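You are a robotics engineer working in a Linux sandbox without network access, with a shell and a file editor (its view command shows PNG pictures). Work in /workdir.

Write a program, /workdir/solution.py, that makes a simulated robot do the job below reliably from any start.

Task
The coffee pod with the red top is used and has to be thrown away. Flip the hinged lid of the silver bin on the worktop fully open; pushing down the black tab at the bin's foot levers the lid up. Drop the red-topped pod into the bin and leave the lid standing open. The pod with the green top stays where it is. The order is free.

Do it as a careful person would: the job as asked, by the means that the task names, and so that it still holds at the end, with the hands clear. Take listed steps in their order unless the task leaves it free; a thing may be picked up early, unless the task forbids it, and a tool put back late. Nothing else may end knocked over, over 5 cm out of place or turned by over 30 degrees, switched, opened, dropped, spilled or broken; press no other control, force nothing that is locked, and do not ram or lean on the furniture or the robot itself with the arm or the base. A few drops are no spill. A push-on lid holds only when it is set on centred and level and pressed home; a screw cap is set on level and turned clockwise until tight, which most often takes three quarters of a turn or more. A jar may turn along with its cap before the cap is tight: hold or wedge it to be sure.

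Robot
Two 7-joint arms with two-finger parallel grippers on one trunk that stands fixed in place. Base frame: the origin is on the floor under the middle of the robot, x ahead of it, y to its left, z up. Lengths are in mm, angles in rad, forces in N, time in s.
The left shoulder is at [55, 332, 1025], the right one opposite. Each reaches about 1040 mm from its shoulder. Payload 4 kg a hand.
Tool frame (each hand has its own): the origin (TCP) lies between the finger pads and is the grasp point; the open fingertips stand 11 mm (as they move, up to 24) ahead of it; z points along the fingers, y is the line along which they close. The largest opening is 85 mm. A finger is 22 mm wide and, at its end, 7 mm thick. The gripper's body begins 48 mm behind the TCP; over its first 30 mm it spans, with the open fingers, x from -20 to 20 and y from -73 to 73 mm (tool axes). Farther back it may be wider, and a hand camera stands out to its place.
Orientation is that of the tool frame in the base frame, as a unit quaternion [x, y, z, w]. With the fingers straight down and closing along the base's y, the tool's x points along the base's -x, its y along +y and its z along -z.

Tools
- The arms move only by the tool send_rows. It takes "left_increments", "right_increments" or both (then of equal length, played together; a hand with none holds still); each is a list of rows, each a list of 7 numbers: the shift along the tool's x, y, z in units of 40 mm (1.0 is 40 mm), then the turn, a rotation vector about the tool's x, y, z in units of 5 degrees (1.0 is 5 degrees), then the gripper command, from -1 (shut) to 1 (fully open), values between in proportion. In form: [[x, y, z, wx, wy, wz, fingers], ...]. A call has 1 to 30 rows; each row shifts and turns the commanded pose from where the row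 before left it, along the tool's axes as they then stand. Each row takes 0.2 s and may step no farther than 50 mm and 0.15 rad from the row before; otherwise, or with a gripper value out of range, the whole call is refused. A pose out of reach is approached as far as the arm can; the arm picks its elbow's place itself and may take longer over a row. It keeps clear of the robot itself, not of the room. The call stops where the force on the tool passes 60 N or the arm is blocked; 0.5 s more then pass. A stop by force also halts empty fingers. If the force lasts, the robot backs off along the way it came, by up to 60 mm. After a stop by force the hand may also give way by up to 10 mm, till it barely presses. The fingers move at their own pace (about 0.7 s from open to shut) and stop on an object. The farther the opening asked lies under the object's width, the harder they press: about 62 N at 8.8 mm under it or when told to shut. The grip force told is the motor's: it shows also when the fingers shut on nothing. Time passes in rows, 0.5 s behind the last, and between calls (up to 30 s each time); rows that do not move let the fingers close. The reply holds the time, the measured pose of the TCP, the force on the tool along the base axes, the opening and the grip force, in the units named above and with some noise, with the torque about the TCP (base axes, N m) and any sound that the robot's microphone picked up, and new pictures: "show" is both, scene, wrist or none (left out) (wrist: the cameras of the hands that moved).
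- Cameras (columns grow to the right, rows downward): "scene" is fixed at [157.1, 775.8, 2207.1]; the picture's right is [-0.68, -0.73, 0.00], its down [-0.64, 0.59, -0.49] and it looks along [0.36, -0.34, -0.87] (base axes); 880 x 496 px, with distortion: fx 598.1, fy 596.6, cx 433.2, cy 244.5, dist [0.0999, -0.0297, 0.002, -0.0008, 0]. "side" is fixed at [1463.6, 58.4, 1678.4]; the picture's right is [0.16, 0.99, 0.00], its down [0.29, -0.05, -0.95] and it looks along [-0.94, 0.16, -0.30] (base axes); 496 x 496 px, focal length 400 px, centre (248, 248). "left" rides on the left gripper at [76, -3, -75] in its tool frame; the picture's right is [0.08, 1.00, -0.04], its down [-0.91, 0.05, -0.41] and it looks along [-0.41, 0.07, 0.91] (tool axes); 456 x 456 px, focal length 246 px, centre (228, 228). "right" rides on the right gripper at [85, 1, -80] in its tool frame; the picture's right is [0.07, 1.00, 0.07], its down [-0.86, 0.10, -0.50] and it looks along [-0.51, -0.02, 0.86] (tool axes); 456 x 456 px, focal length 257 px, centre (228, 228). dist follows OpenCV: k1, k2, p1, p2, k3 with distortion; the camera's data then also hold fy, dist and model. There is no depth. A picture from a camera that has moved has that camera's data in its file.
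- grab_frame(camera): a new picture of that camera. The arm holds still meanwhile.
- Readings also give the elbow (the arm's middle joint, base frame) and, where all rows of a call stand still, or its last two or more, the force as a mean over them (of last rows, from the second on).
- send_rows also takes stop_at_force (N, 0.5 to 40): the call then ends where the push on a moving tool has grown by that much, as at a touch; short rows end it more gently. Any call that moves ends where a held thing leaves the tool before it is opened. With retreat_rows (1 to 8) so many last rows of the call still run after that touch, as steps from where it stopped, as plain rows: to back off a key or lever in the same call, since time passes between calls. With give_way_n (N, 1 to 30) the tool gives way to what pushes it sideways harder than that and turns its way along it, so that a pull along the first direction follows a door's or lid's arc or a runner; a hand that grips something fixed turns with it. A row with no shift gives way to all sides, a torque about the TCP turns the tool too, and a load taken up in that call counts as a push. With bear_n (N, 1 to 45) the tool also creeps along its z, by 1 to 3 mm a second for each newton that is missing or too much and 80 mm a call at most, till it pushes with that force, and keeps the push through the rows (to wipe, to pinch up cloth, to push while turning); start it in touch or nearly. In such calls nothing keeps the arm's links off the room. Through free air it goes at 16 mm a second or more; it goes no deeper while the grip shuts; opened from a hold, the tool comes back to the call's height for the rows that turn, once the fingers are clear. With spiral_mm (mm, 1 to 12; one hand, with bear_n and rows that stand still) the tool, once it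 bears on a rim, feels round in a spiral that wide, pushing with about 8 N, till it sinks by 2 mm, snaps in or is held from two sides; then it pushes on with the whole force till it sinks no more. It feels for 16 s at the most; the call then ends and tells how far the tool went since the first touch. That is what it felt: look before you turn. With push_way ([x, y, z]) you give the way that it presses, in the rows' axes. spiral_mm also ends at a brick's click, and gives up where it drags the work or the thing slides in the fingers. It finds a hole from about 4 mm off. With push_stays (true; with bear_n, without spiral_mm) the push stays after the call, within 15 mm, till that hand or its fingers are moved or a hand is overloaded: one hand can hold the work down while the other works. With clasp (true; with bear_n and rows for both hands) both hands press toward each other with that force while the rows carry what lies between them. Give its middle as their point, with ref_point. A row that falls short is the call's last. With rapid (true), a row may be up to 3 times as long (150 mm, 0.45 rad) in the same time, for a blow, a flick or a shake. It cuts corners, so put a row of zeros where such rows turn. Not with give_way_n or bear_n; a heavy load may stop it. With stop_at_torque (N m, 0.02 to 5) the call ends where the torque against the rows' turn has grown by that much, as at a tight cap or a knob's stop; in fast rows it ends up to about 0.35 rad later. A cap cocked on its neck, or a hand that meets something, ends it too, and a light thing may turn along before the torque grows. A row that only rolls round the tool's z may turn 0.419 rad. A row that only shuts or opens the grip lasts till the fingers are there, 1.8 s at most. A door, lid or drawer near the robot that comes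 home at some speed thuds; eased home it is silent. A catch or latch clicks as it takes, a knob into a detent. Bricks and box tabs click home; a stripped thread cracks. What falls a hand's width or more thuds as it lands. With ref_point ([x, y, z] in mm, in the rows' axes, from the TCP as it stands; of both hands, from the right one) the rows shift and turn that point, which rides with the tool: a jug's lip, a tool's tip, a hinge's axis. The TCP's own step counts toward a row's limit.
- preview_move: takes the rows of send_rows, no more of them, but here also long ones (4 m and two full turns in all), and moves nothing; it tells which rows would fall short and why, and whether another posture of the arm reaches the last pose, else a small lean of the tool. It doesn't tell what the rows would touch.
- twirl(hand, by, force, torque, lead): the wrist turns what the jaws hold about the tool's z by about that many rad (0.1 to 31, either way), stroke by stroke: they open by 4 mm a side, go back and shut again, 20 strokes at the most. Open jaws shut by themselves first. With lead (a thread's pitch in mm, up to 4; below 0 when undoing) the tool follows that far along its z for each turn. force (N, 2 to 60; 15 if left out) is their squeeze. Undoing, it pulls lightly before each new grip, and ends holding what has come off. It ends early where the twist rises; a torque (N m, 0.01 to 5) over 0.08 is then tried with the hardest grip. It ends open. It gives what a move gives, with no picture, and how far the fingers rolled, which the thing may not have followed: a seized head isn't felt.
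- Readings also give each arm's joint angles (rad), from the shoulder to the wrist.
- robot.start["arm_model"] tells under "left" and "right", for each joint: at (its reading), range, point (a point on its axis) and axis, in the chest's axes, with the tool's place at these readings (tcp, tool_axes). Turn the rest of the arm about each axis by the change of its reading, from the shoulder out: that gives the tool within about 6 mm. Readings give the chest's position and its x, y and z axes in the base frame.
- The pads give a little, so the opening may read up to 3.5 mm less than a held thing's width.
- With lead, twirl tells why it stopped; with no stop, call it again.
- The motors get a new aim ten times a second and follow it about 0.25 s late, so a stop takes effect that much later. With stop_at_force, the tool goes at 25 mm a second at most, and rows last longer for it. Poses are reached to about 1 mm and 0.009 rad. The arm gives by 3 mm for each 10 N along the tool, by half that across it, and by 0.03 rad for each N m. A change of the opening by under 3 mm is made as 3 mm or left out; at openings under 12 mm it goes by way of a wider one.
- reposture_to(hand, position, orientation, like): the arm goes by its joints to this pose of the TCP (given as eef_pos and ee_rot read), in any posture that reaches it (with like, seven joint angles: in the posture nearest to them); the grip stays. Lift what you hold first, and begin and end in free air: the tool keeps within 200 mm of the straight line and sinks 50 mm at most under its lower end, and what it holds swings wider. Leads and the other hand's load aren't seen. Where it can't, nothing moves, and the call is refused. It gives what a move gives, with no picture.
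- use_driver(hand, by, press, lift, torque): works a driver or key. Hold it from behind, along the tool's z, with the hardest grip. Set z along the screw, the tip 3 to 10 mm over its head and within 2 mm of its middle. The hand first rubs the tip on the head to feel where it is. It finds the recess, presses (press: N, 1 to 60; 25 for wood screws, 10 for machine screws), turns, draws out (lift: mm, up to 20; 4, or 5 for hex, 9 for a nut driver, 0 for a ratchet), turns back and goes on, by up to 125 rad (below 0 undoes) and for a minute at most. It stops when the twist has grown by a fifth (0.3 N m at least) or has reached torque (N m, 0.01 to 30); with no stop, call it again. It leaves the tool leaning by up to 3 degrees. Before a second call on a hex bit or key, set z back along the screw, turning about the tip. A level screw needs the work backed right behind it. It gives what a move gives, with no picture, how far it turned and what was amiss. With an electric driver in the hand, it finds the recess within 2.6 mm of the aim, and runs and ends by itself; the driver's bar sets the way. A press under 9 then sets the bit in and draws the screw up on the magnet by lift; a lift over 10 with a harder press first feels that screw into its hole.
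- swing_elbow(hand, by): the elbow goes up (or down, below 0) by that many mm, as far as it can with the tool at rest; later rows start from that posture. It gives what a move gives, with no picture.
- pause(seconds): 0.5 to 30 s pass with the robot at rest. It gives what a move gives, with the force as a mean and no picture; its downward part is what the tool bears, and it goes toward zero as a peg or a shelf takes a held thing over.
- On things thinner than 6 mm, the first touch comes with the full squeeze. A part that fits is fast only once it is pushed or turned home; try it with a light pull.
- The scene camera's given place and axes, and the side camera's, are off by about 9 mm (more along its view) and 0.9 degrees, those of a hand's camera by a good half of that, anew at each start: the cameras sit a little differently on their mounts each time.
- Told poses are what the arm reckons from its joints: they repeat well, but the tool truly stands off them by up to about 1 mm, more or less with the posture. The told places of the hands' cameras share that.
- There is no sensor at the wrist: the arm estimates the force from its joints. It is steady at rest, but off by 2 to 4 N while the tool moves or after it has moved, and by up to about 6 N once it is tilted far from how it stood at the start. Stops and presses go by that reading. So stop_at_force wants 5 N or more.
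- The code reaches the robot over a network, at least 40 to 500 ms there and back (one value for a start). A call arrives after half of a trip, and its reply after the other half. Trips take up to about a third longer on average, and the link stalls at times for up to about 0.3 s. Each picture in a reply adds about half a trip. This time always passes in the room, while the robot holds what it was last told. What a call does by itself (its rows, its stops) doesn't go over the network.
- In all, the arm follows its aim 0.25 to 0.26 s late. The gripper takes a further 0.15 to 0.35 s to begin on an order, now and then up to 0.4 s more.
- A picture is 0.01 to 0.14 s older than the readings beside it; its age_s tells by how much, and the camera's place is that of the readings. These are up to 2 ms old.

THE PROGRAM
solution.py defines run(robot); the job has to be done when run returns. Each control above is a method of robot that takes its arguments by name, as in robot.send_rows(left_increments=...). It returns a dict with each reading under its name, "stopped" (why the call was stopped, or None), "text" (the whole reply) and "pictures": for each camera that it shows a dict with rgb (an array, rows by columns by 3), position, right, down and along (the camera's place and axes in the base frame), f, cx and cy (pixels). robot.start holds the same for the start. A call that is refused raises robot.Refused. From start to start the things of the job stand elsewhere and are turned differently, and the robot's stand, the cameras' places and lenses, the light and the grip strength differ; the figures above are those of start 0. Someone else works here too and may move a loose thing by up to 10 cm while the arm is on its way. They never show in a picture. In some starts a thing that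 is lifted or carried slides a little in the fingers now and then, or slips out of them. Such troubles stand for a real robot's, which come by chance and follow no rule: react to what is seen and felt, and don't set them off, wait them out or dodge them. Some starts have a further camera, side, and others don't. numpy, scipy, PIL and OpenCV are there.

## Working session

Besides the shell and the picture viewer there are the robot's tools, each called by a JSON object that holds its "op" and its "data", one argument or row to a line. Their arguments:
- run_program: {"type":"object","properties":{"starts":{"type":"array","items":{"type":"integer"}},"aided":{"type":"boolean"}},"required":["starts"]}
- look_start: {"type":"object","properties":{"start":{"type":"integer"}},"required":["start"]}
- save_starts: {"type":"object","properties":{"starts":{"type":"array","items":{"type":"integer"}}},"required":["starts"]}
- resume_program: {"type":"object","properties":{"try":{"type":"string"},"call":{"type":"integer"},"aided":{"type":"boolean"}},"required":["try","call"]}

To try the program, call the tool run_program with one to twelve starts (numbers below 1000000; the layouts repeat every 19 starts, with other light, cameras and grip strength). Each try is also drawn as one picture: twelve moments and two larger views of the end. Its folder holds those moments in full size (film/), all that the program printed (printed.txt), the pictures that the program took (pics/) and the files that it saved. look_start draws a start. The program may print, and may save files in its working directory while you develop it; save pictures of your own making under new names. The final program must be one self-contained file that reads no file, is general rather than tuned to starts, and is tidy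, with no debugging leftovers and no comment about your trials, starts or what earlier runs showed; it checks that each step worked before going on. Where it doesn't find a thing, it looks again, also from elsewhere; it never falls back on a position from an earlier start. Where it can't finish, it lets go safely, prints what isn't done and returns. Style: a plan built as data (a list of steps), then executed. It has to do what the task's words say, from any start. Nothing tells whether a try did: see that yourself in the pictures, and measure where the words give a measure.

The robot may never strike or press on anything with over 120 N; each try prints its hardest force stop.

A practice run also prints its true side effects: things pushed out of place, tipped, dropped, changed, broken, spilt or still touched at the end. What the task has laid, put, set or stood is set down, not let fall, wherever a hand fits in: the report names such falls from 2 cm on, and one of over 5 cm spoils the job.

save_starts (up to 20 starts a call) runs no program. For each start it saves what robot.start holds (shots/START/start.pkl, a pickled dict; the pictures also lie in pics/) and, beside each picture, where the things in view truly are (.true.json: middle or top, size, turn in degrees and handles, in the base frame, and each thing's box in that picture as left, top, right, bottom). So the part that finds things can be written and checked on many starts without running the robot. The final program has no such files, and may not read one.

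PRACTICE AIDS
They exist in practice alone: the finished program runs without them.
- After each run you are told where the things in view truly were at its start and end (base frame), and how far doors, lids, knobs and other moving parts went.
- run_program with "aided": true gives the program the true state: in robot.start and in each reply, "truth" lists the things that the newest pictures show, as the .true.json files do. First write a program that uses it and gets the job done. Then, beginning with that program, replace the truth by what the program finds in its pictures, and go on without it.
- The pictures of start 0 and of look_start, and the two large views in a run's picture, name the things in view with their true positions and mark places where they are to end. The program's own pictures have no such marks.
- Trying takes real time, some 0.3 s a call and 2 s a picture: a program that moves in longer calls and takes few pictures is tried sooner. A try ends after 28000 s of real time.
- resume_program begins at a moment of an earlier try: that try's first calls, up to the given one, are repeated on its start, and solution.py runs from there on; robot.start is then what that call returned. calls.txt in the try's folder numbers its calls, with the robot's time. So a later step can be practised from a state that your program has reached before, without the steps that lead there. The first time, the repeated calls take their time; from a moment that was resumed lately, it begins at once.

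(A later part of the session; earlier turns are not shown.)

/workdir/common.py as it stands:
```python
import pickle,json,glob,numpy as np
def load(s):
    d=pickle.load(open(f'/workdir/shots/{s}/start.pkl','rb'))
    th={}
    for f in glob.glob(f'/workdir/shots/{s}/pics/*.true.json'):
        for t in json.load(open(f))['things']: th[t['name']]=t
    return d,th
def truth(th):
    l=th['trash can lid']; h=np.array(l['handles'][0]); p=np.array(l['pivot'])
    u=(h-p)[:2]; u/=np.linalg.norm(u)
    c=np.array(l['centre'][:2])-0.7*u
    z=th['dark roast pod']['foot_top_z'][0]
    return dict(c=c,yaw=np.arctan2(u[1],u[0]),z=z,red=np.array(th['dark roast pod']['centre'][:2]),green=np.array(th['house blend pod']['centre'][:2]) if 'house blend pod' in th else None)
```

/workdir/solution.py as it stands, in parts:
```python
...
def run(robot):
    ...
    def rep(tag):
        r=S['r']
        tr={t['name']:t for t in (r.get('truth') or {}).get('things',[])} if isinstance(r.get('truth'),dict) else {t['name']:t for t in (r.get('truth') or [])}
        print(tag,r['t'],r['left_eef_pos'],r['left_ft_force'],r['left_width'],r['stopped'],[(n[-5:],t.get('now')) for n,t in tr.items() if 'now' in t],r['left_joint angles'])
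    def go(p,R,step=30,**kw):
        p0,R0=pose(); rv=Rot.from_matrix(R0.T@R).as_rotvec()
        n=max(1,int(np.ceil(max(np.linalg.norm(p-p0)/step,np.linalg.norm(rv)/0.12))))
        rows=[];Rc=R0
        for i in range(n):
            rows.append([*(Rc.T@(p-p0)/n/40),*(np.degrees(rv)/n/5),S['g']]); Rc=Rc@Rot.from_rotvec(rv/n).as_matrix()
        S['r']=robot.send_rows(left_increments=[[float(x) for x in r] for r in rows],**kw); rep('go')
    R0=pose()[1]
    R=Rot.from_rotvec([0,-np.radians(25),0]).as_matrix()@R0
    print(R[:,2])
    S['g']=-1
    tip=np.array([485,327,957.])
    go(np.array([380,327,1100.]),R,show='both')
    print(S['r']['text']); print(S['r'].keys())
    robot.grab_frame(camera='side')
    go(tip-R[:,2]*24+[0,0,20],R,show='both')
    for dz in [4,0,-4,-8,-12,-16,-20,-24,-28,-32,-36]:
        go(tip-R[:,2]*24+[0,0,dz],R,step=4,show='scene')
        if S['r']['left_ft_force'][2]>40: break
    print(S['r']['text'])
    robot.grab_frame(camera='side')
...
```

{"op": "run_program", "data": {
  "starts": [17],
  "aided": true
}}

```text
start 17: the program crashed; ended at 34 s after 24 calls; force stops 1, the hardest at 61 N; side effects: none; picture: runs/003_start17/film.png
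truly, at the start (base frame, mm): trash can lid middle [641.0, 330.0, 1276.0], turned to -0.0 degrees (shut 0.0, open 94.0); dark roast pod middle [785.0, 25.0, 934.0], turned 174.0 degrees; trash can pedal middle [492.0, 327.0, 952.0], turned to -0.0 degrees (shut 0.0, open 6.0); house blend pod middle [521.0, 512.0, 934.0], turned -87.0 degrees; trash can middle [642.0, 330.0, 1085.0], turned -89.0 degrees
truly, at the end (base frame, mm): trash can lid middle [641.0, 330.0, 1276.0], turned to -0.0 degrees (shut 0.0, open 94.0); dark roast pod middle [785.0, 25.0, 934.0], turned 174.0 degrees; trash can pedal middle [492.0, 327.0, 952.0], turned to -0.0 degrees (shut 0.0, open 6.0); trash can middle [642.0, 330.0, 1085.0], turned -89.0 degrees
truly, parts that move: trash can lid turns from 0 (shut) to 94 (open) degrees: -0 at the start, -0 to 68.2 on the way, -0 at the end; trash can pedal turns from 0 (shut) to 6 (open) degrees: -0 at the start, -0 to 6.5 on the way, -0 at the end; peninsula top drawer slides from 0 (shut) to 410 (open) mm: 0 at the start, 0 to 0 on the way, 0 at the end
1, 2.124]
go 28.2 [330.9, 326.6, 1323.6] [-0.8, 1.1, 1.0] 0.0 None [('n lid', -0.0), ('pedal', -0.0)] [0.944, -0.134, 0.709, 1.035, 0.143, 2.051, 2.988]
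go 30.0 [335.5, 326.2, 1325.6] [0.0, -0.4, 0.2] 0.0 None [('n lid', -0.0), ('pedal', -0.0)] [0.677, -0.093, 0.545, 1.012, 0.08, 2.051, 3.058]
go 31.5 [345.0, 326.6, 1325.9] [-0.4, -0.3, 0.3] 0.0 None [('n lid', -0.0), ('pedal', -0.0)] [0.838, -0.08, 0.707, 0.995, 0.084, 2.049, 3.061]
{'stopped': None, 'text': 'left hand would fall short: row 1 (row 1: joint 6, 7 at its end (1 is at the shoulder); short by 370.0 mm and 0.0 rad; no clear posture reaches the last pose from here)', 'left hand would fall short': 'row 1 (row 1: joint 6, 7 at its end (1 is at the shoulder); short by 370.0 mm and 0.0 rad; no clear posture reaches the last pose from here)', 'truth': [{'name': 'trash can lid', 'centre': [641.0, 330.0, 1276.0], 'handles': [[505.0, 327.0, 1264.0]], 'moves': 'turns', 'axis': [-0.02, 1.0, 0.0], 'pivot': [767.0, 333.0, 1262.0], 'now': -0.0, 'shut_open': [0.0, 94.0]}, {'name': 'dark roast pod', 'centre': [785.0, 25.0, 934.0], 'size': [47.0, 45.0, 43.0], 'yaw': 174.0, 'tilt': 0, 'foot_top_z': [913.0, 956.0]}, {'name': 'trash can pedal', 'centre': [492.0, 327.0, 952.0], 'handles': [[489.0, 327.0, 957.0]], 'moves': 'turns', 'axis': [0.02, -1.0, 0.0], 'pivot': [737.0, 333.0, 949.0], 'now': -0.0, 'shut_open': [0.0, 6.0]}, {'name': 'trash can', 'centre': [642.0, 330.0, 1085.0], 'size': [250.0, 250.0, 345.0], 'yaw': -89.0, 'tilt': 0, 'foot_top_z': [913.0, 1258.0]}], 'pictures': {}}
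go 33.5 [346.3, 326.5, 1325.8] [0.0, -0.1, 0.5] 0.0 None [('n lid', -0.0), ('pedal', -0.0)] [0.836, -0.075, 0.71, 0.991, 0.08, 2.049, 3.067]
Traceback (most recent call last):
  File "solution.py", line 40, in run
    S['r']=robot.reposture_to(hand='left',position=[300,500,1400],orientation=[0,1,0,0],like=[-0.6,0.2,0,1.3,0,1.5,-1.9]); rep('rp'); print(S['r']['text'])
           ~~~~~~~~~~~~~~~~~~^^^^^^^^^^^^^^^^^^^^^^^^^^^^^^^^^^^^^^^^^^^^^^^^^^^^^^^^^^^^^^^^^^^^^^^^^^^^^^^^^^^^^^^^^^^^
Refused: it found no way there; nothing moved
```

```bash
cd /workdir; ls runs/003_start17 runs/003_start17/pics | head -30; cut -c1-220 runs/003_start17/printed.txt | head -64; cut -c1-150 runs/003_start17/calls.txt | head -5
```

```text
runs/003_start17:
calls.txt
film
film.png
pics
printed.txt
solution.py

runs/003_start17/pics:
000_left.json
000_left.png
000_right.json
000_right.png
000_scene.json
000_scene.png
000_side.json
000_side.png
001_left.json
001_left.png
001_scene.json
001_scene.png
002_side.json
002_side.png
003_left.json
003_left.png
003_scene.json
003_scene.png
004_scene.json
004_scene.png
005_scene.json
[ 0.42443003  0.         -0.90546074]
go 1.5 [379.4, 326.8, 1100.1] [-0.1, -0.7, 0.8] 0.0 None [('n lid', -0.0), ('pedal', -0.0), ('rawer', 0.0)] [1.566, -0.648, 0.724, 2.033, 0.77, 1.365, 2.182]
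t: 1.5
left_eef_pos: [379.4, 326.8, 1100.1]
left_ee_rot: [0.0, 0.976, 0.003, 0.216]
left_ft_force: [-0.1, -0.7, 0.8]
left_wrist_torque: [0.15, 0.16, 0.38]
left_width: 0.0
left_grasp_force: 62.4
left_joint angles: [1.566, -0.648, 0.724, 2.033, 0.77, 1.365, 2.182]
left_elbow: [66.1, 579.9, 1363.0]
right_eef_pos: [373.3, -334.8, 1129.4]
right_ee_rot: [-0.001, 1.0, 0.001, -0.001]
right_ft_force: [0.2, 1.0, 0.2]
right_wrist_torque: [-0.09, 0.02, 0.02]
right_width: 85.1
right_grasp_force: 0.0
right_joint angles: [2.042, -0.733, 1.047, 1.618, 0.651, 1.874, 2.238]
right_elbow: [193.0, -574.0, 1340.8]
left joints allow a turn about the tool's z of: [1.396, -6.283]
chest position: [-0.0, 0.1, 1024.6]
chest axes: [[1.0, 0.0, 0.0], [0.0, 1.0, -0.0001], [0.0, 0.0001, 1.0]]
dict_keys(['stopped', 'text', 't', 'left_eef_pos', 'left_ee_rot', 'left_ft_force', 'left_wrist_torque', 'left_width', 'left_grasp_force', 'left_joint angles', 'left_elbow', 'right_eef_pos', 'right_ee_rot', 'right_ft_forc
go 4.0 [475.2, 326.5, 998.7] [-1.6, -1.4, 2.0] 0.0 None [('n lid', -0.0), ('pedal', -0.0), ('rawer', 0.0)] [1.895, -0.62, 1.333, 2.112, 1.014, 0.99, 2.142]
go 5.8 [475.5, 326.6, 983.2] [-1.0, -2.0, 2.1] 0.0 None [('n lid', -0.0), ('pedal', 0.0), ('rawer', 0.0)] [1.916, -0.621, 1.381, 2.15, 1.056, 0.942, 2.103]
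go 7.1 [475.3, 326.6, 983.1] [-0.4, 0.6, 12.8] 0.0 None [('n lid', 0.0), ('pedal', 0.0), ('rawer', 0.0)] [1.916, -0.618, 1.381, 2.154, 1.065, 0.941, 2.103]
go 8.6 [475.1, 326.8, 975.4] [-0.3, 0.3, 12.2] 0.0 None [('n lid', 17.5), ('pedal', 1.7), ('rawer', 0.0)] [1.93, -0.62, 1.408, 2.168, 1.08, 0.922, 2.08]
go 10.0 [475.1, 326.6, 970.5] [0.7, 1.5, 11.9] 0.0 None [('n lid', 28.7), ('pedal', 2.7), ('rawer', 0.0)] [1.943, -0.623, 1.424, 2.175, 1.094, 0.913, 2.077]
go 11.1 [475.2, 327.0, 966.2] [1.9, -1.8, 11.8] 0.0 None [('n lid', 38.7), ('pedal', 3.7), ('rawer', 0.0)] [1.946, -0.623, 1.44, 2.185, 1.107, 0.897, 2.058]
go 12.2 [474.8, 326.7, 962.0] [1.7, -0.9, 9.6] 0.0 None [('n lid', 48.5), ('pedal', 4.6), ('rawer', 0.0)] [1.962, -0.62, 1.457, 2.194, 1.122, 0.89, 2.046]
go 13.4 [474.6, 326.8, 958.4] [2.3, -1.7, 8.8] 0.0 None [('n lid', 56.7), ('pedal', 5.4), ('rawer', 0.0)] [1.967, -0.623, 1.47, 2.199, 1.131, 0.881, 2.039]
go 14.5 [473.9, 327.5, 954.1] [1.1, -2.3, 6.8] 0.0 None [('n lid', 66.1), ('pedal', 6.3), ('rawer', 0.0)] [1.967, -0.625, 1.48, 2.213, 1.15, 0.866, 2.023]
go 15.6 [474.0, 327.8, 953.2] [-3.7, 0.4, 15.3] 0.0 None [('n lid', 68.2), ('pedal', 6.5), ('rawer', 0.0)] [1.972, -0.627, 1.485, 2.21, 1.148, 0.869, 2.026]
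go 16.9 [474.0, 327.6, 953.0] [-8.7, 3.8, 31.8] 0.0 None [('n lid', 68.2), ('pedal', 6.5), ('rawer', 0.0)] [1.979, -0.623, 1.492, 2.211, 1.152, 0.869, 2.019]
go 18.7 [474.3, 328.3, 953.4] [-4.3, 1.3, 6.3] 0.0 stopped in row 3 (left hand): the force on the tool passed its limit at 61 N (the readings are from after the stop); the commanded pose is now the measured one [('n lid'
t: 18.7
left_eef_pos: [474.3, 328.3, 953.4]
left_ee_rot: [0.001, 0.976, 0.008, 0.218]
left_ft_force: [-4.3, 1.3, 6.3]
left_wrist_torque: [-0.16, -0.24, 0.1]
left_width: 0.0
left_grasp_force: 67.8
left_joint angles: [1.984, -0.613, 1.494, 2.213, 1.154, 0.871, 2.014]
left_elbow: [164.9, 542.1, 1373.0]
right_eef_pos: [373.2, -334.9, 1129.6]
right_ee_rot: [-0.001, 1.0, 0.001, 0.0]
right_ft_force: [0.9, 0.8, 0.7]
right_wrist_torque: [0.0, 0.11, -0.08]
right_width: 85.1
right_grasp_force: 0.0
right_joint angles: [2.04, -0.733, 1.047, 1.618, 0.651, 1.874, 2.238]
right_elbow: [193.0, -574.0, 1340.8]
left joints allow a turn about the tool's z of: [1.222, -6.283]
chest position: [-0.3, 0.1, 1024.8]
chest axes: [[1.0, 0.0, 0.0002], [0.0, 1.0, 0.0], [-0.0002, 0.0, 1.0]]
stops so far: 1, the hardest at 61 N
stopped in row 3 (left hand): the force on the tool passed its limit at 61 N (the readings are from after the stop); the commanded pose is now the measured one
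go 22.1 [475.6, 326.6, 997.9] [-0.3, 0.4, -0.2] 0.0 None [('n lid', -0.0), ('pedal', -0.0), ('rawer', 0.0)] [1.899, -0.613, 1.339, 2.115, 1.019, 0.986, 2.135]
go 24.3 [330.3, 328.1, 1099.4] [-1.6, 0.6, 0.6] 0.0 None [('n lid', -0.0), ('pedal', -0.0)] [1.459, -0.698, 0.531, 2.101, 0.702, 1.421, 2.124]
go 28.2 [330.9, 326.6, 1323.6] [-0.8, 1.1, 1.0] 0.0 None [('n lid', -0.0), ('pedal', -0.0)] [0.944, -0.134, 0.709, 1.035, 0.143, 2.051, 2.988]
go 30.0 [335.5, 326.2, 1325.6] [0.0, -0.4, 0.2] 0.0 None [('n lid', -0.0), ('pedal', -0.0)] [0.677, -0.093, 0.545, 1.012, 0.08, 2.051, 3.058]
go 31.5 [345.0, 326.6, 1325.9] [-0.4, -0.3, 0.3] 0.0 None [('n lid', -0.0), ('pedal', -0.0)] [0.838, -0.08, 0.707, 0.995, 0.084, 2.049, 3.061]
{'stopped': None, 'text': 'left hand would fall short: row 1 (row 1: joint 6, 7 at its end (1 is at the shoulder); short by 370.0 mm and 0.0 rad; no clear posture reaches the last pose from here)', 'left hand would fall 
go 33.5 [346.3, 326.5, 1325.8] [0.0, -0.1, 0.5] 0.0 None [('n lid', -0.0), ('pedal', -0.0)] [0.836, -0.075, 0.71, 0.991, 0.08, 2.049, 3.067]
1 1.5 s send_rows
2 2.0 s grab_frame
3 4.0 s send_rows
4 5.8 s send_rows
5 7.1 s send_rows
```

View /workdir/runs/003_start17/film.png

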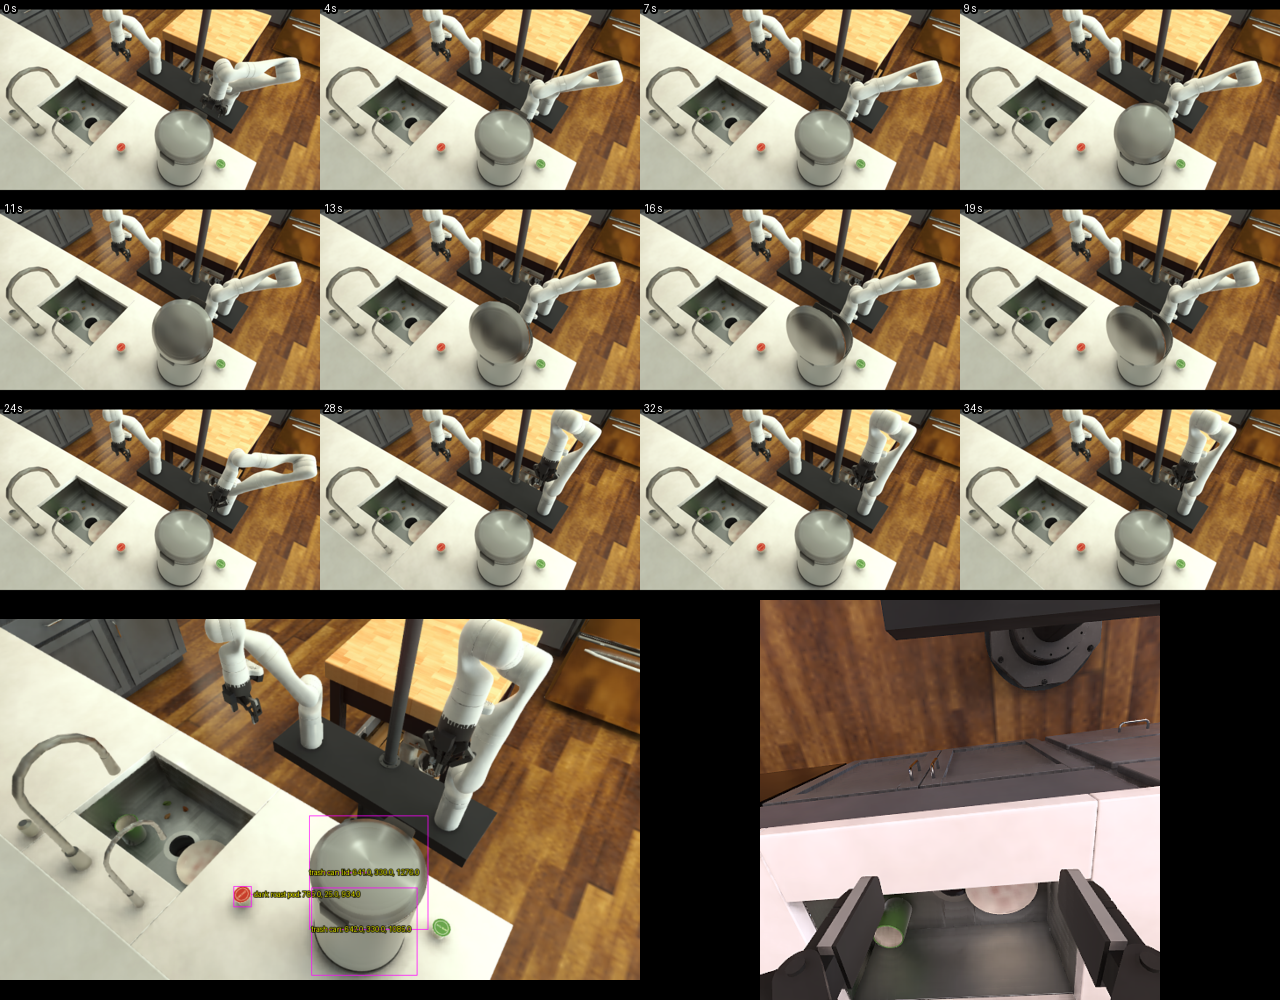

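```bash
cd /workdir; python3 - <<'E'
s=open('solution.py').read()
s=s[:s.index("    go(np.array([380,327,1100.])")]
s=s.replace(",r['left_joint angles'])",")")
s+='''    go(np.array([380,327,1100.]),R)
    go(tip-R[:,2]*24+[0,0,20],R)
    for step in [8,13,20,40]:
        go(tip-R[:,2]*24+[0,0,6],R,step=4)
        print('step',step)
        go(tip-R[:,2]*24+[0,0,-32],R,step=step,show='scene')
        S['r']=robot.pause(seconds=1); rep('p')
        go(tip-R[:,2]*24+[0,0,6],R,step=4,show='scene')
        if [t for t in S['r']['truth'] if t['name']=='trash can lid'][0]['now']>80: break
    robot.grab_frame(camera='side')
    go(np.array([380,327,1100.]),R,show='both')
'''
open('solution.py','w').write(s)
E
```

```text
(no output)
```

{"op": "run_program", "data": {
  "starts": [17],
  "aided": true
}}

```text
start 17: the program ran to its end; ended at 35 s after 20 calls; force stops 1, the hardest at 60 N; side effects: none; picture: runs/004_start17/film.png
truly, at the start (base frame, mm): trash can lid middle [641.0, 330.0, 1276.0], turned to -0.0 degrees (shut 0.0, open 94.0); dark roast pod middle [785.0, 25.0, 934.0], turned 174.0 degrees; trash can pedal middle [492.0, 327.0, 952.0], turned to -0.0 degrees (shut 0.0, open 6.0); house blend pod middle [521.0, 512.0, 934.0], turned -87.0 degrees; trash can middle [642.0, 330.0, 1085.0], turned -89.0 degrees
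truly, at the end (base frame, mm): trash can lid middle [641.0, 330.0, 1276.0], turned to -0.0 degrees (shut 0.0, open 94.0); dark roast pod middle [785.0, 25.0, 934.0], turned 174.0 degrees; trash can pedal middle [492.0, 327.0, 952.0], turned to -0.0 degrees (shut 0.0, open 6.0); house blend pod middle [521.0, 512.0, 934.0], turned -87.0 degrees; trash can middle [642.0, 330.0, 1085.0], turned -89.0 degrees; peninsula top drawer middle [616.0, 315.0, 726.0], slid to 0.0 (shut 0.0, open 410.0)
truly, parts that move: trash can lid turns from 0 (shut) to 94 (open) degrees: -0 at the start, -0 to 70.7 on the way, -0 at the end; trash can pedal turns from 0 (shut) to 6 (open) degrees: -0 at the start, -0 to 6.5 on the way, -0 at the end; peninsula top drawer slides from 0 (shut) to 410 (open) mm: 0 at the start, 0 to 0 on the way, 0 at the end
[ 0.42443003  0.         -0.90546074]
go 1.6 [380.0, 326.6, 1100.9] [-0.2, -0.7, 1.0] 0.0 None [('n lid', -0.0), ('pedal', -0.0), ('rawer', 0.0)]
go 3.4 [474.2, 326.5, 998.0] [-1.3, -0.3, 0.5] 0.0 None [('n lid', -0.0), ('pedal', -0.0), ('rawer', 0.0)]
go 5.3 [475.2, 328.2, 984.4] [-2.2, 0.8, 2.1] 0.0 None [('n lid', -0.0), ('pedal', -0.0), ('rawer', 0.0)]
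step 8
go 7.3 [476.5, 327.8, 953.3] [-0.4, 3.2, 16.1] 0.0 None [('n lid', 68.2), ('pedal', 6.5), ('rawer', 0.0)]
p 9.2 [476.4, 327.8, 953.2] [-0.5, 3.2, 16.2] 0.0 None [('n lid', 68.2), ('pedal', 6.5), ('rawer', 0.0)]
go 11.6 [473.5, 326.3, 982.5] [-2.0, 0.8, 9.8] 0.0 None [('n lid', 1.6), ('pedal', 0.2), ('rawer', 0.0)]
go 12.7 [474.1, 326.2, 983.3] [-1.8, -0.1, 6.0] 0.0 None [('n lid', -0.0), ('pedal', 0.0), ('rawer', 0.0)]
step 13
go 14.3 [475.6, 326.6, 954.1] [-1.0, -0.8, 3.4] 0.0 stopped in row 3 (left hand): the force on the tool passed its limit at 60 N (the readings are from after the stop); the commanded pose is now the measured one [('n lid', 66.4), ('pedal', 6.3), ('rawer', 0.0)]
p 16.3 [475.6, 326.6, 954.1] [-1.0, -0.8, 3.7] 0.0 None [('n lid', 66.3), ('pedal', 6.3), ('rawer', 0.0)]
go 18.6 [474.3, 327.3, 983.6] [-0.4, -0.3, -0.7] 0.0 None [('n lid', -0.0), ('pedal', -0.0), ('rawer', 0.0)]
go 19.8 [475.0, 326.3, 984.5] [-1.1, -0.8, 0.0] 0.0 None [('n lid', -0.0), ('pedal', -0.0), ('rawer', 0.0)]
step 20
go 20.9 [476.6, 326.2, 953.4] [-1.1, -0.1, 16.5] 0.0 None [('n lid', 68.8), ('pedal', 6.5), ('rawer', 0.0)]
p 22.9 [476.5, 326.2, 953.4] [-0.2, -0.2, 16.3] 0.0 None [('n lid', 68.2), ('pedal', 6.5), ('rawer', 0.0)]
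go 25.3 [474.0, 327.4, 982.2] [-2.3, 0.4, 10.9] 0.0 None [('n lid', 2.2), ('pedal', 0.2), ('rawer', 0.0)]
go 26.4 [474.3, 327.7, 983.3] [-2.1, -0.5, 9.2] 0.0 None [('n lid', -0.0), ('pedal', 0.0), ('rawer', 0.0)]
step 40
go 27.4 [476.6, 327.1, 953.3] [-2.8, 2.6, 23.4] 0.0 None [('n lid', 70.7), ('pedal', 6.5), ('rawer', 0.0)]
p 29.3 [476.5, 327.2, 953.3] [-3.2, 2.7, 23.4] 0.0 None [('n lid', 68.2), ('pedal', 6.5), ('rawer', 0.0)]
go 31.7 [473.6, 327.1, 978.4] [-3.4, 1.0, 9.2] 0.0 None [('n lid', 10.6), ('pedal', 1.0), ('rawer', 0.0)]
go 34.2 [380.0, 327.8, 1097.0] [-0.1, 0.2, 1.0] 0.0 None [('n lid', -0.0), ('pedal', -0.0), ('rawer', 0.0)]
```

```bash
cd /workdir; python3 - <<'E'
s=open('solution.py').read()
s=s[:s.index("    for step in [8,13")]
s+='''    def dz(l,**kw):
        S['r']=robot.send_rows(left_increments=[[*map(float,R.T@np.array([0,0,d])/40),0,0,0,-1] for d in l],**kw); rep(str(l))
    z=S['r']['left_eef_pos'][2]
    dz([(983-z)/4]*4)
    for D in [34,38,42,46,50,54]:
        dz([-D,D-30],rapid=True)
        st=S['r']['stopped']
        S['r']=robot.pause(seconds=0.5); rep('p')
        if st: break
        dz([6]*5)
        if [t for t in S['r']['truth'] if t['name']=='trash can lid'][0]['now']>80: break
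    print(S['r']['text'][-300:])
    robot.grab_frame(camera='side')
    go(np.array([380,327,1100.]),R,show='both')
'''
open('solution.py','w').write(s)
E
```

```text
(no output)
```

{"op": "run_program", "data": {
  "starts": [17],
  "aided": true
}}

```text
start 17: the program ran to its end; ended at 32 s after 22 calls; force stops 1, the hardest at 102 N; side effects: none; picture: runs/005_start17/film.png
truly, at the start (base frame, mm): trash can lid middle [641.0, 330.0, 1276.0], turned to -0.0 degrees (shut 0.0, open 94.0); dark roast pod middle [785.0, 25.0, 934.0], turned 174.0 degrees; trash can pedal middle [492.0, 327.0, 952.0], turned to -0.0 degrees (shut 0.0, open 6.0); house blend pod middle [521.0, 512.0, 934.0], turned -87.0 degrees; trash can middle [642.0, 330.0, 1085.0], turned -89.0 degrees
truly, at the end (base frame, mm): trash can lid middle [753.0, 333.0, 1388.0], turned to 77.2 degrees (shut 0.0, open 94.0); dark roast pod middle [785.0, 25.0, 934.0], turned 174.0 degrees; trash can pedal middle [492.0, 327.0, 952.0], turned to -0.0 degrees (shut 0.0, open 6.0); trash can middle [642.0, 330.0, 1085.0], turned -89.0 degrees; house blend pod middle [521.0, 512.0, 934.0], turned -87.0 degrees; peninsula top drawer middle [616.0, 315.0, 726.0], slid to 0.0 (shut 0.0, open 410.0)
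truly, parts that move: trash can lid turns from 0 (shut) to 94 (open) degrees: -0 at the start, -0 to 77.2 on the way, 77.2 at the end; trash can pedal turns from 0 (shut) to 6 (open) degrees: -0 at the start, -0 to 6.5 on the way, -0 at the end; peninsula top drawer slides from 0 (shut) to 410 (open) mm: 0 at the start, 0 to 0 on the way, 0 at the end
 -0.0), ('pedal', 0.0), ('rawer', 0.0)]
[-34, 4] 6.2 [475.9, 327.3, 956.2] [1.2, -0.6, 8.4] 0.0 None [('n lid', 61.8), ('pedal', 5.9), ('rawer', 0.0)]
p 7.4 [475.7, 327.2, 955.8] [1.0, -0.7, 8.0] 0.0 None [('n lid', 62.5), ('pedal', 6.0), ('rawer', 0.0)]
[6, 6, 6, 6, 6] 9.2 [474.5, 327.9, 983.1] [0.4, 0.0, 3.0] 0.0 None [('n lid', -0.0), ('pedal', 0.0), ('rawer', 0.0)]
[-38, 8] 10.4 [475.2, 327.1, 955.3] [0.3, 0.1, 6.4] 0.0 None [('n lid', 63.8), ('pedal', 6.1), ('rawer', 0.0)]
p 11.7 [475.2, 327.1, 955.3] [0.4, 0.1, 6.4] 0.0 None [('n lid', 63.8), ('pedal', 6.1), ('rawer', 0.0)]
[6, 6, 6, 6, 6] 13.4 [474.8, 327.6, 983.3] [0.2, 0.1, 2.1] 0.0 None [('n lid', -0.0), ('pedal', 0.0), ('rawer', 0.0)]
[-42, 12] 14.6 [474.4, 327.2, 953.6] [-0.8, -0.5, 4.3] 0.0 None [('n lid', 68.0), ('pedal', 6.5), ('rawer', 0.0)]
p 15.9 [474.4, 327.2, 953.6] [-0.7, -0.6, 4.2] 0.0 None [('n lid', 68.0), ('pedal', 6.5), ('rawer', 0.0)]
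[6, 6, 6, 6, 6] 17.7 [474.4, 327.9, 982.4] [-8.9, 3.1, 19.1] 0.0 None [('n lid', 1.6), ('pedal', 0.2), ('rawer', 0.0)]
[-46, 16] 18.9 [473.8, 327.3, 953.4] [-1.6, -0.2, 5.3] 0.0 None [('n lid', 68.2), ('pedal', 6.5), ('rawer', 0.0)]
p 20.1 [473.9, 327.3, 953.4] [-2.0, 0.1, 5.1] 0.0 None [('n lid', 68.1), ('pedal', 6.5), ('rawer', 0.0)]
[6, 6, 6, 6, 6] 21.9 [474.0, 327.6, 982.7] [-1.1, 0.4, 4.6] 0.0 None [('n lid', 1.0), ('pedal', 0.1), ('rawer', 0.0)]
[-50, 20] 23.1 [473.8, 326.9, 953.3] [1.1, -0.2, 3.2] 0.0 None [('n lid', 74.4), ('pedal', 6.5), ('rawer', 0.0)]
p 24.4 [473.8, 326.9, 953.3] [0.7, 0.5, 4.6] 0.0 None [('n lid', 68.2), ('pedal', 6.5), ('rawer', 0.0)]
[6, 6, 6, 6, 6] 26.2 [474.5, 327.7, 982.2] [-3.5, 1.7, 9.7] 0.0 None [('n lid', 2.2), ('pedal', 0.2), ('rawer', 0.0)]
[-54, 24] 27.5 [477.4, 327.2, 953.7] [-3.4, 1.5, 6.5] 0.0 stopped in row 2 (left hand): the force on the tool passed its limit at 102 N (the readings are from after the stop); the commanded pose is now the measured one [('n lid', 77.2), ('pedal', 6.5), ('rawer', 0.0)]
p 28.8 [477.4, 327.2, 953.7] [-2.9, 1.6, 6.1] 0.0 None [('n lid', 77.2), ('pedal', 6.5), ('rawer', 0.0)]
-0.07]
right_width: 85.1
right_grasp_force: 0.0
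right_joint angles: [2.04, -0.733, 1.047, 1.618, 0.651, 1.874, 2.238]
right_elbow: [193.0, -574.0, 1340.8]
chest position: [-0.1, -0.0, 1024.6]
chest axes: [[1.0, 0.0, 0.0001], [0.0, 1.0, 0.0], [-0.0001, 0.0, 1.0]]
stops so far: 1, the hardest at 102 N
go 31.2 [379.3, 326.8, 1098.6] [-1.1, -0.5, 0.3] 0.0 None [('n lid', 77.2), ('pedal', -0.0), ('rawer', 0.0)]
```

```bash
cd /workdir; cp solution.py exp_flick.py; python3 - <<'E'
s=open('solution.py').read()
s=s[:s.index("    for D in [34")]
s=s.replace("; rep('go')","").replace("; rep(str(l))","")
s+='''    F=[]
    for k in range(3):
        dz([-5,-5,0,0,0]); F.append(S['r']['left_ft_force'][2])
    dz([-2]); rep(str(F))
    dz([60],rapid=True)
    lid=lambda r:[t for t in r['truth'] if t['name']=='trash can lid'][0]['now']
    t0=S['r']['t']; L=[lid(S['r'])]
    for k in range(12): L.append(lid(robot.preview_move(left_increments=[[0,0,0,0,0,0,-1]])))
    r=robot.pause(seconds=0.5)
    print('dt',round((r['t']-t0-1)/13,3),L)
'''
open('solution.py','w').write(s)
E
```

```text
(no output)
```

{"op": "run_program", "data": {
  "starts": [36,55,74,93],
  "aided": true
}}

```text
start 36: the program ran to its end; ended at 17 s after 21 calls; force stops 0; side effects: none; picture: runs/006_start36/film.png
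truly, at the start (base frame, mm): trash can lid middle [641.0, 330.0, 1276.0], turned to -0.0 degrees (shut 0.0, open 94.0); dark roast pod middle [785.0, 25.0, 934.0], turned 174.0 degrees; trash can pedal middle [492.0, 327.0, 952.0], turned to -0.0 degrees (shut 0.0, open 6.0); house blend pod middle [521.0, 512.0, 934.0], turned -87.0 degrees; trash can middle [642.0, 330.0, 1085.0], turned -89.0 degrees
truly, at the end (base frame, mm): trash can lid middle [641.0, 330.0, 1276.0], turned to -0.0 degrees (shut 0.0, open 94.0); dark roast pod middle [785.0, 25.0, 934.0], turned 174.0 degrees; trash can pedal middle [492.0, 327.0, 952.0], turned to -0.0 degrees (shut 0.0, open 6.0); trash can middle [642.0, 330.0, 1085.0], turned -89.0 degrees; house blend pod middle [521.0, 512.0, 934.0], turned -87.0 degrees; peninsula top drawer middle [616.0, 315.0, 726.0], slid to 0.0 (shut 0.0, open 410.0)
truly, parts that move: trash can lid turns from 0 (shut) to 94 (open) degrees: -0 at the start, -0 to 65.7 on the way, -0 at the end; trash can pedal turns from 0 (shut) to 6 (open) degrees: -0 at the start, -0 to 6.3 on the way, -0 at the end; peninsula top drawer slides from 0 (shut) to 410 (open) mm: 0 at the start, 0 to 0 on the way, 0 at the end
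[ 0.42261826  0.         -0.90630779]
[13.7, 11.6, 7.9] 11.1 [475.7, 327.6, 954.5] [1.4, -0.1, 7.6] 0.0 None [('n lid', 65.7), ('pedal', 6.3), ('rawer', 0.0)]
dt 0.277 [51.6, 36.5, 13.5, -0.0, -0.0, -0.0, -0.0, -0.0, -0.0, -0.0, -0.0, -0.0, -0.0]

start 55: the program ran to its end; ended at 12 s after 21 calls; force stops 0; side effects: none; picture: runs/006_start55/film.png
truly, at the start (base frame, mm): trash can lid middle [641.0, 330.0, 1276.0], turned to -0.0 degrees (shut 0.0, open 94.0); dark roast pod middle [785.0, 25.0, 934.0], turned 174.0 degrees; trash can pedal middle [492.0, 327.0, 952.0], turned to -0.0 degrees (shut 0.0, open 6.0); house blend pod middle [521.0, 512.0, 934.0], turned -87.0 degrees; trash can middle [642.0, 330.0, 1085.0], turned -89.0 degrees
truly, at the end (base frame, mm): trash can lid middle [641.0, 330.0, 1276.0], turned to -0.0 degrees (shut 0.0, open 94.0); dark roast pod middle [785.0, 25.0, 934.0], turned 174.0 degrees; trash can pedal middle [492.0, 327.0, 952.0], turned to -0.0 degrees (shut 0.0, open 6.0); trash can middle [642.0, 330.0, 1085.0], turned -89.0 degrees; house blend pod middle [521.0, 512.0, 934.0], turned -87.0 degrees; peninsula top drawer middle [616.0, 315.0, 726.0], slid to 0.0 (shut 0.0, open 410.0)
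truly, parts that move: trash can lid turns from 0 (shut) to 94 (open) degrees: -0 at the start, -0 to 66.6 on the way, -0 at the end; trash can pedal turns from 0 (shut) to 6 (open) degrees: -0 at the start, -0 to 6.3 on the way, -0 at the end; peninsula top drawer slides from 0 (shut) to 410 (open) mm: 0 at the start, 0 to 0 on the way, 0 at the end
[ 0.42443099 -0.00199799 -0.90545808]
[15.1, 9.8, 5.8] 9.7 [476.1, 327.2, 954.2] [0.7, 1.1, 5.6] 0.0 None [('n lid', 66.6), ('pedal', 6.3), ('rawer', 0.0)]
dt 0.062 [46.3, 42.8, 39.6, 34.7, 30.1, 26.0, 20.7, 15.1, 10.1, 4.0, -0.0, -0.0, -0.0]

start 74: the program ran to its end; ended at 12 s after 21 calls; force stops 0; side effects: none; picture: runs/006_start74/film.png
truly, at the start (base frame, mm): trash can lid middle [641.0, 330.0, 1276.0], turned to -0.0 degrees (shut 0.0, open 94.0); dark roast pod middle [785.0, 25.0, 934.0], turned 174.0 degrees; trash can pedal middle [492.0, 327.0, 952.0], turned to -0.0 degrees (shut 0.0, open 6.0); house blend pod middle [521.0, 512.0, 934.0], turned -87.0 degrees; trash can middle [642.0, 330.0, 1085.0], turned -89.0 degrees
truly, at the end (base frame, mm): trash can lid middle [641.0, 330.0, 1276.0], turned to -0.0 degrees (shut 0.0, open 94.0); dark roast pod middle [785.0, 25.0, 934.0], turned 174.0 degrees; trash can pedal middle [492.0, 327.0, 952.0], turned to -0.0 degrees (shut 0.0, open 6.0); trash can middle [642.0, 330.0, 1085.0], turned -89.0 degrees; house blend pod middle [521.0, 512.0, 934.0], turned -87.0 degrees; peninsula top drawer middle [616.0, 315.0, 726.0], slid to 0.0 (shut 0.0, open 410.0)
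truly, parts that move: trash can lid turns from 0 (shut) to 94 (open) degrees: -0 at the start, -0 to 67.6 on the way, -0 at the end; trash can pedal turns from 0 (shut) to 6 (open) degrees: -0 at the start, -0 to 6.4 on the way, -0 at the end; peninsula top drawer slides from 0 (shut) to 410 (open) mm: 0 at the start, 0 to 0 on the way, 0 at the end
[ 4.24430028e-01 -1.99999600e-06 -9.05460740e-01]
[13.0, 10.2, 7.0] 9.7 [476.2, 327.4, 953.8] [1.0, 0.2, 6.4] 0.0 None [('n lid', 67.6), ('pedal', 6.4), ('rawer', 0.0)]
dt 0.046 [51.0, 48.6, 45.9, 42.9, 40.4, 37.0, 33.4, 30.3, 26.2, 21.8, 18.1, 13.3, 8.3]

start 93: the program ran to its end; ended at 17 s after 21 calls; force stops 0; side effects: none; picture: runs/006_start93/film.png
truly, at the start (base frame, mm): trash can lid middle [641.0, 330.0, 1276.0], turned to -0.0 degrees (shut 0.0, open 94.0); dark roast pod middle [785.0, 25.0, 934.0], turned 174.0 degrees; trash can pedal middle [492.0, 327.0, 952.0], turned to -0.0 degrees (shut 0.0, open 6.0); house blend pod middle [521.0, 512.0, 934.0], turned -87.0 degrees; trash can middle [642.0, 330.0, 1085.0], turned -89.0 degrees
truly, at the end (base frame, mm): trash can lid middle [641.0, 330.0, 1276.0], turned to -0.0 degrees (shut 0.0, open 94.0); dark roast pod middle [785.0, 25.0, 934.0], turned 174.0 degrees; trash can pedal middle [492.0, 327.0, 952.0], turned to -0.0 degrees (shut 0.0, open 6.0); trash can middle [642.0, 330.0, 1085.0], turned -89.0 degrees; house blend pod middle [521.0, 512.0, 934.0], turned -87.0 degrees; peninsula top drawer middle [616.0, 315.0, 726.0], slid to 0.0 (shut 0.0, open 410.0)
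truly, parts that move: trash can lid turns from 0 (shut) to 94 (open) degrees: -0 at the start, -0 to 65.2 on the way, -0 at the end; trash can pedal turns from 0 (shut) to 6 (open) degrees: -0 at the start, -0 to 6.2 on the way, -0 at the end; peninsula top drawer slides from 0 (shut) to 410 (open) mm: 0 at the start, 0 to 0 on the way, 0 at the end
[ 0.42261198  0.00199998 -0.90630851]
[15.2, 12.6, 8.5] 11.5 [475.3, 327.1, 954.4] [-0.6, 1.5, 8.2] 0.0 None [('n lid', 65.2), ('pedal', 6.2), ('rawer', 0.0)]
dt 0.254 [51.0, 37.6, 14.2, -0.0, -0.0, -0.0, -0.0, -0.0, -0.0, -0.0, -0.0, -0.0, -0.0]
```

```bash
cd /workdir; cat >> common.py <<'E'
import cv2
from PIL import Image
def proj(p,X):
    X=np.asarray(X,float)-p['position']
    z=X@p['along']; x=X@p['right']/z; y=X@p['down']/z
    if p.get('dist') is not None:
        k1,k2,p1,p2,k3=p['dist']; r=np.minimum(x*x+y*y,2.2)
        g=1+k1*r+k2*r*r+k3*r**3
        x,y=x*g+2*p1*x*y+p2*(r+2*x*x),y*g+p1*(r+2*y*y)+2*p2*x*y
    uv=np.stack([p['cx']+p['f']*x,p['cy']+p.get('fy',p['f'])*y],-1)
    uv[z<=0]=-1e4
    return uv
def ortho(p,O,ex,ey,nx,ny,res):
    i,j=np.meshgrid(np.arange(nx),np.arange(ny))
    X=np.asarray(O,float)+i[...,None]*res*np.asarray(ex,float)+j[...,None]*res*np.asarray(ey,float)
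    uv=proj(p,X).astype(np.float32)
    return cv2.remap(p['rgb'],uv[...,0],uv[...,1],cv2.INTER_LINEAR)
def sheet(ims,cols,out):
    H=max(i.shape[0] for i in ims);W=max(i.shape[1] for i in ims)
    rows=(len(ims)+cols-1)//cols
    M=np.zeros((rows*H,cols*W,3),np.uint8)
    for k,i in enumerate(ims): M[k//cols*H:k//cols*H+i.shape[0],k%cols*W:k%cols*W+i.shape[1]]=i
    Image.fromarray(M).save(out)
def loadpic(path):
    p={k:(np.array(v) if isinstance(v,list) else v) for k,v in json.load(open(path[:-4]+'.json')).items()}
    p['rgb']=np.array(Image.open(path).convert('RGB')); return p
E
python3 - <<'E'
from common import *
ims=[]
# green pod yaw seems to follow the room's direction
for s in [0,2,5,10,11,13,19,22,24,25,29,30]:
    d,th=load(s); t=truth(th)
    a=np.radians(th['house blend pod']['yaw']+90)
    ex=np.array([np.cos(a),np.sin(a),0]); ey=np.array([-np.sin(a),np.cos(a),0])
    O=np.r_[t['green'],t['z']]-300*ex+500*ey
    im=ortho(d['pictures']['scene'],O,ex,-ey,300,450,4)
    cv2.putText(im,str(s),(5,25),0,0.9,(255,255,0),2)
    ims.append(im)
sheet(ims,6,'v/a.png')
E
```

```text
(no output)
```

View /workdir/v/a.png

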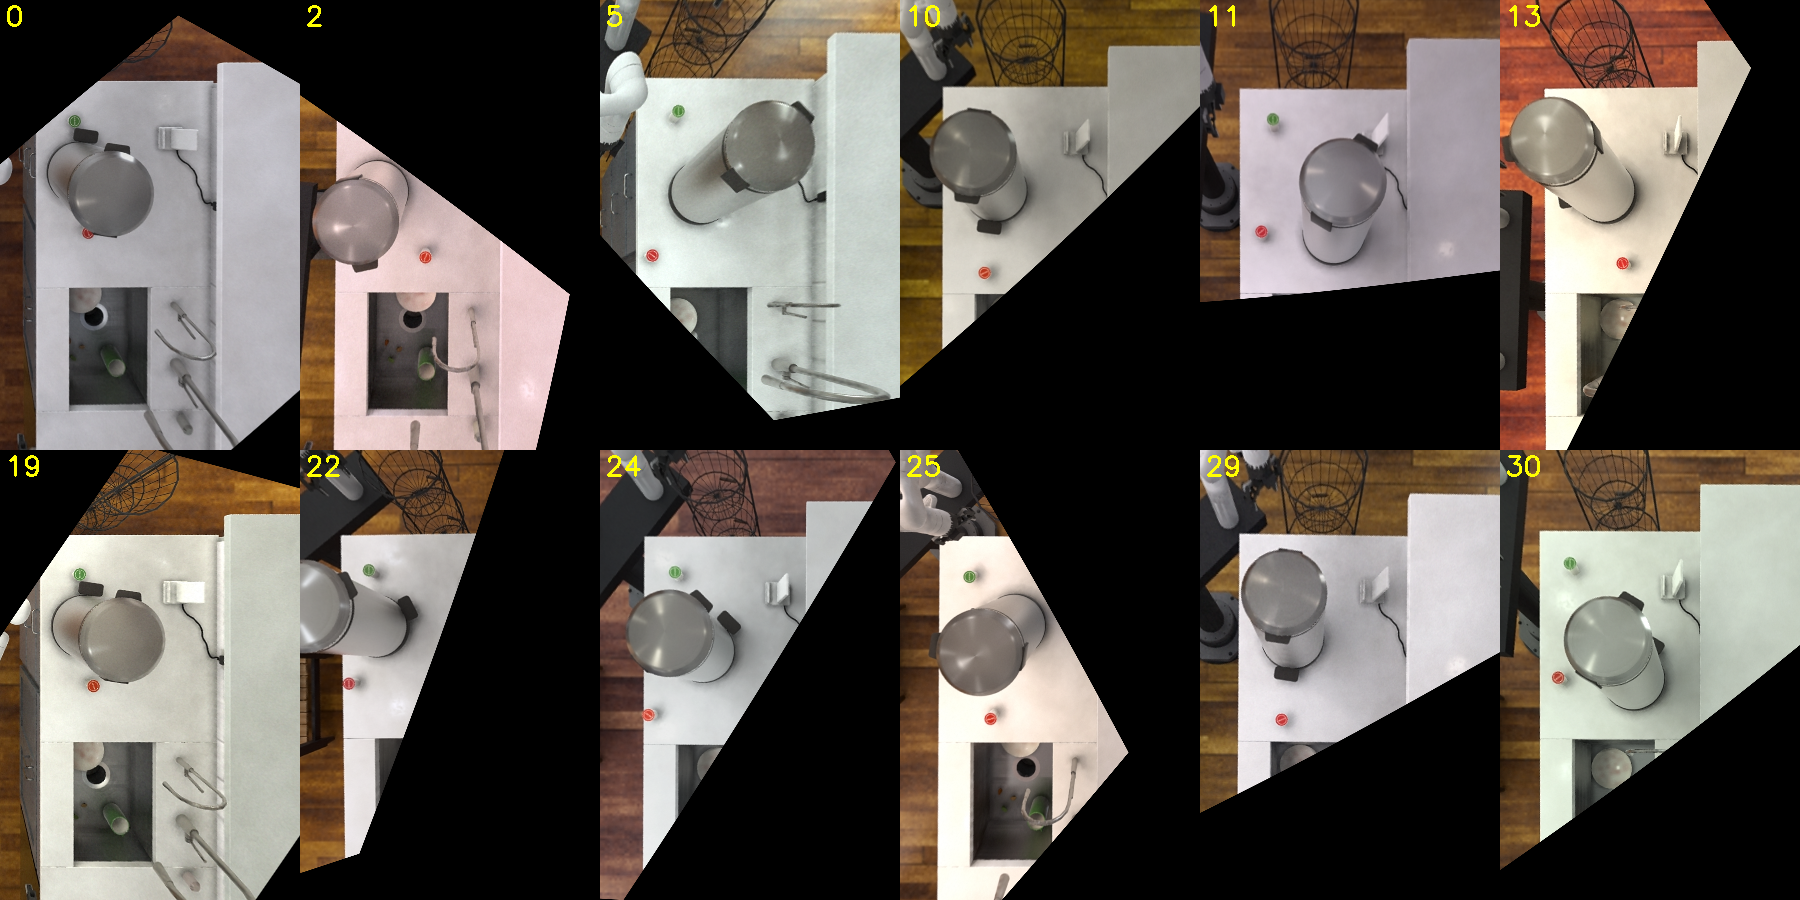

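```bash
cd /workdir; cat >> common.py <<'E'
def room(s):
    d,th=load(s%19); t=truth(th)
    if s%19==9: g=np.array([445.,-240.]); a=np.radians(-4.)
    else: g=t['green']; a=np.radians(th['house blend pod']['yaw']+90)
    A=np.array([[np.cos(a),-np.sin(a),0],[np.sin(a),np.cos(a),0],[0,0,1]])
    return np.r_[g,t['z']]-A@np.array([136,-156,0]),A
def line(im,p,P,col,sc=1):
    P=np.asarray(P,float); Q=np.concatenate([np.linspace(a,b,8) for a,b in zip(P[:-1],P[1:])])
    uv=proj(p,Q)*sc
    for a,b in zip(uv[:-1],uv[1:]):
        if np.abs([a,b]).max()<5000: cv2.line(im,tuple(np.int32(a*8)),tuple(np.int32(b*8)),col,1,cv2.LINE_AA,3)
def boxlines(lo,hi):
    c=lambda z:[[lo[0],lo[1],z],[hi[0],lo[1],z],[hi[0],hi[1],z],[lo[0],hi[1],z],[lo[0],lo[1],z]]
    return [c(lo[2]),c(hi[2])]+[[a,b] for a,b in zip(c(lo[2]),c(hi[2]))]
def circ(x,y,z,r):
    t=np.linspace(0,2*np.pi,25); return np.c_[x+r*np.cos(t),y+r*np.sin(t),z+0*t]
E
cat > ov.py <<'E'
from common import *
import sys
L=[[[720,0,0],[0,0,0],[0,-1500,0]],[[0,-825,0],[720,-825,0]]]
L+=boxlines([470,-280,0],[600,-165,130])+boxlines([690,-1500,0],[1100,120,155])
L+=boxlines([380,-900,0],[570,-855,250])+boxlines([290,-1150,0],[590,-1085,420])
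L+=[circ(310,200,0,170),circ(310,200,150,170)]
ims=[]
for s,c in [(2,'side'),(11,'side'),(9,'side'),(7,'side'),(5,'side'),(5,'left')]:
    d,th=load(s); O,A=room(s); p=d['pictures'][c]; im=cv2.resize(p['rgb'],None,fx=1.3,fy=1.3)
    for l in L: line(im,p,np.array(l)@A.T+O,(255,0,255),1.3)
    ims.append(im[200:] if c=='side' else im[:445])
sheet(ims,3,'v/a.png')
E
python3 ov.py
```

```text
(no output)
```

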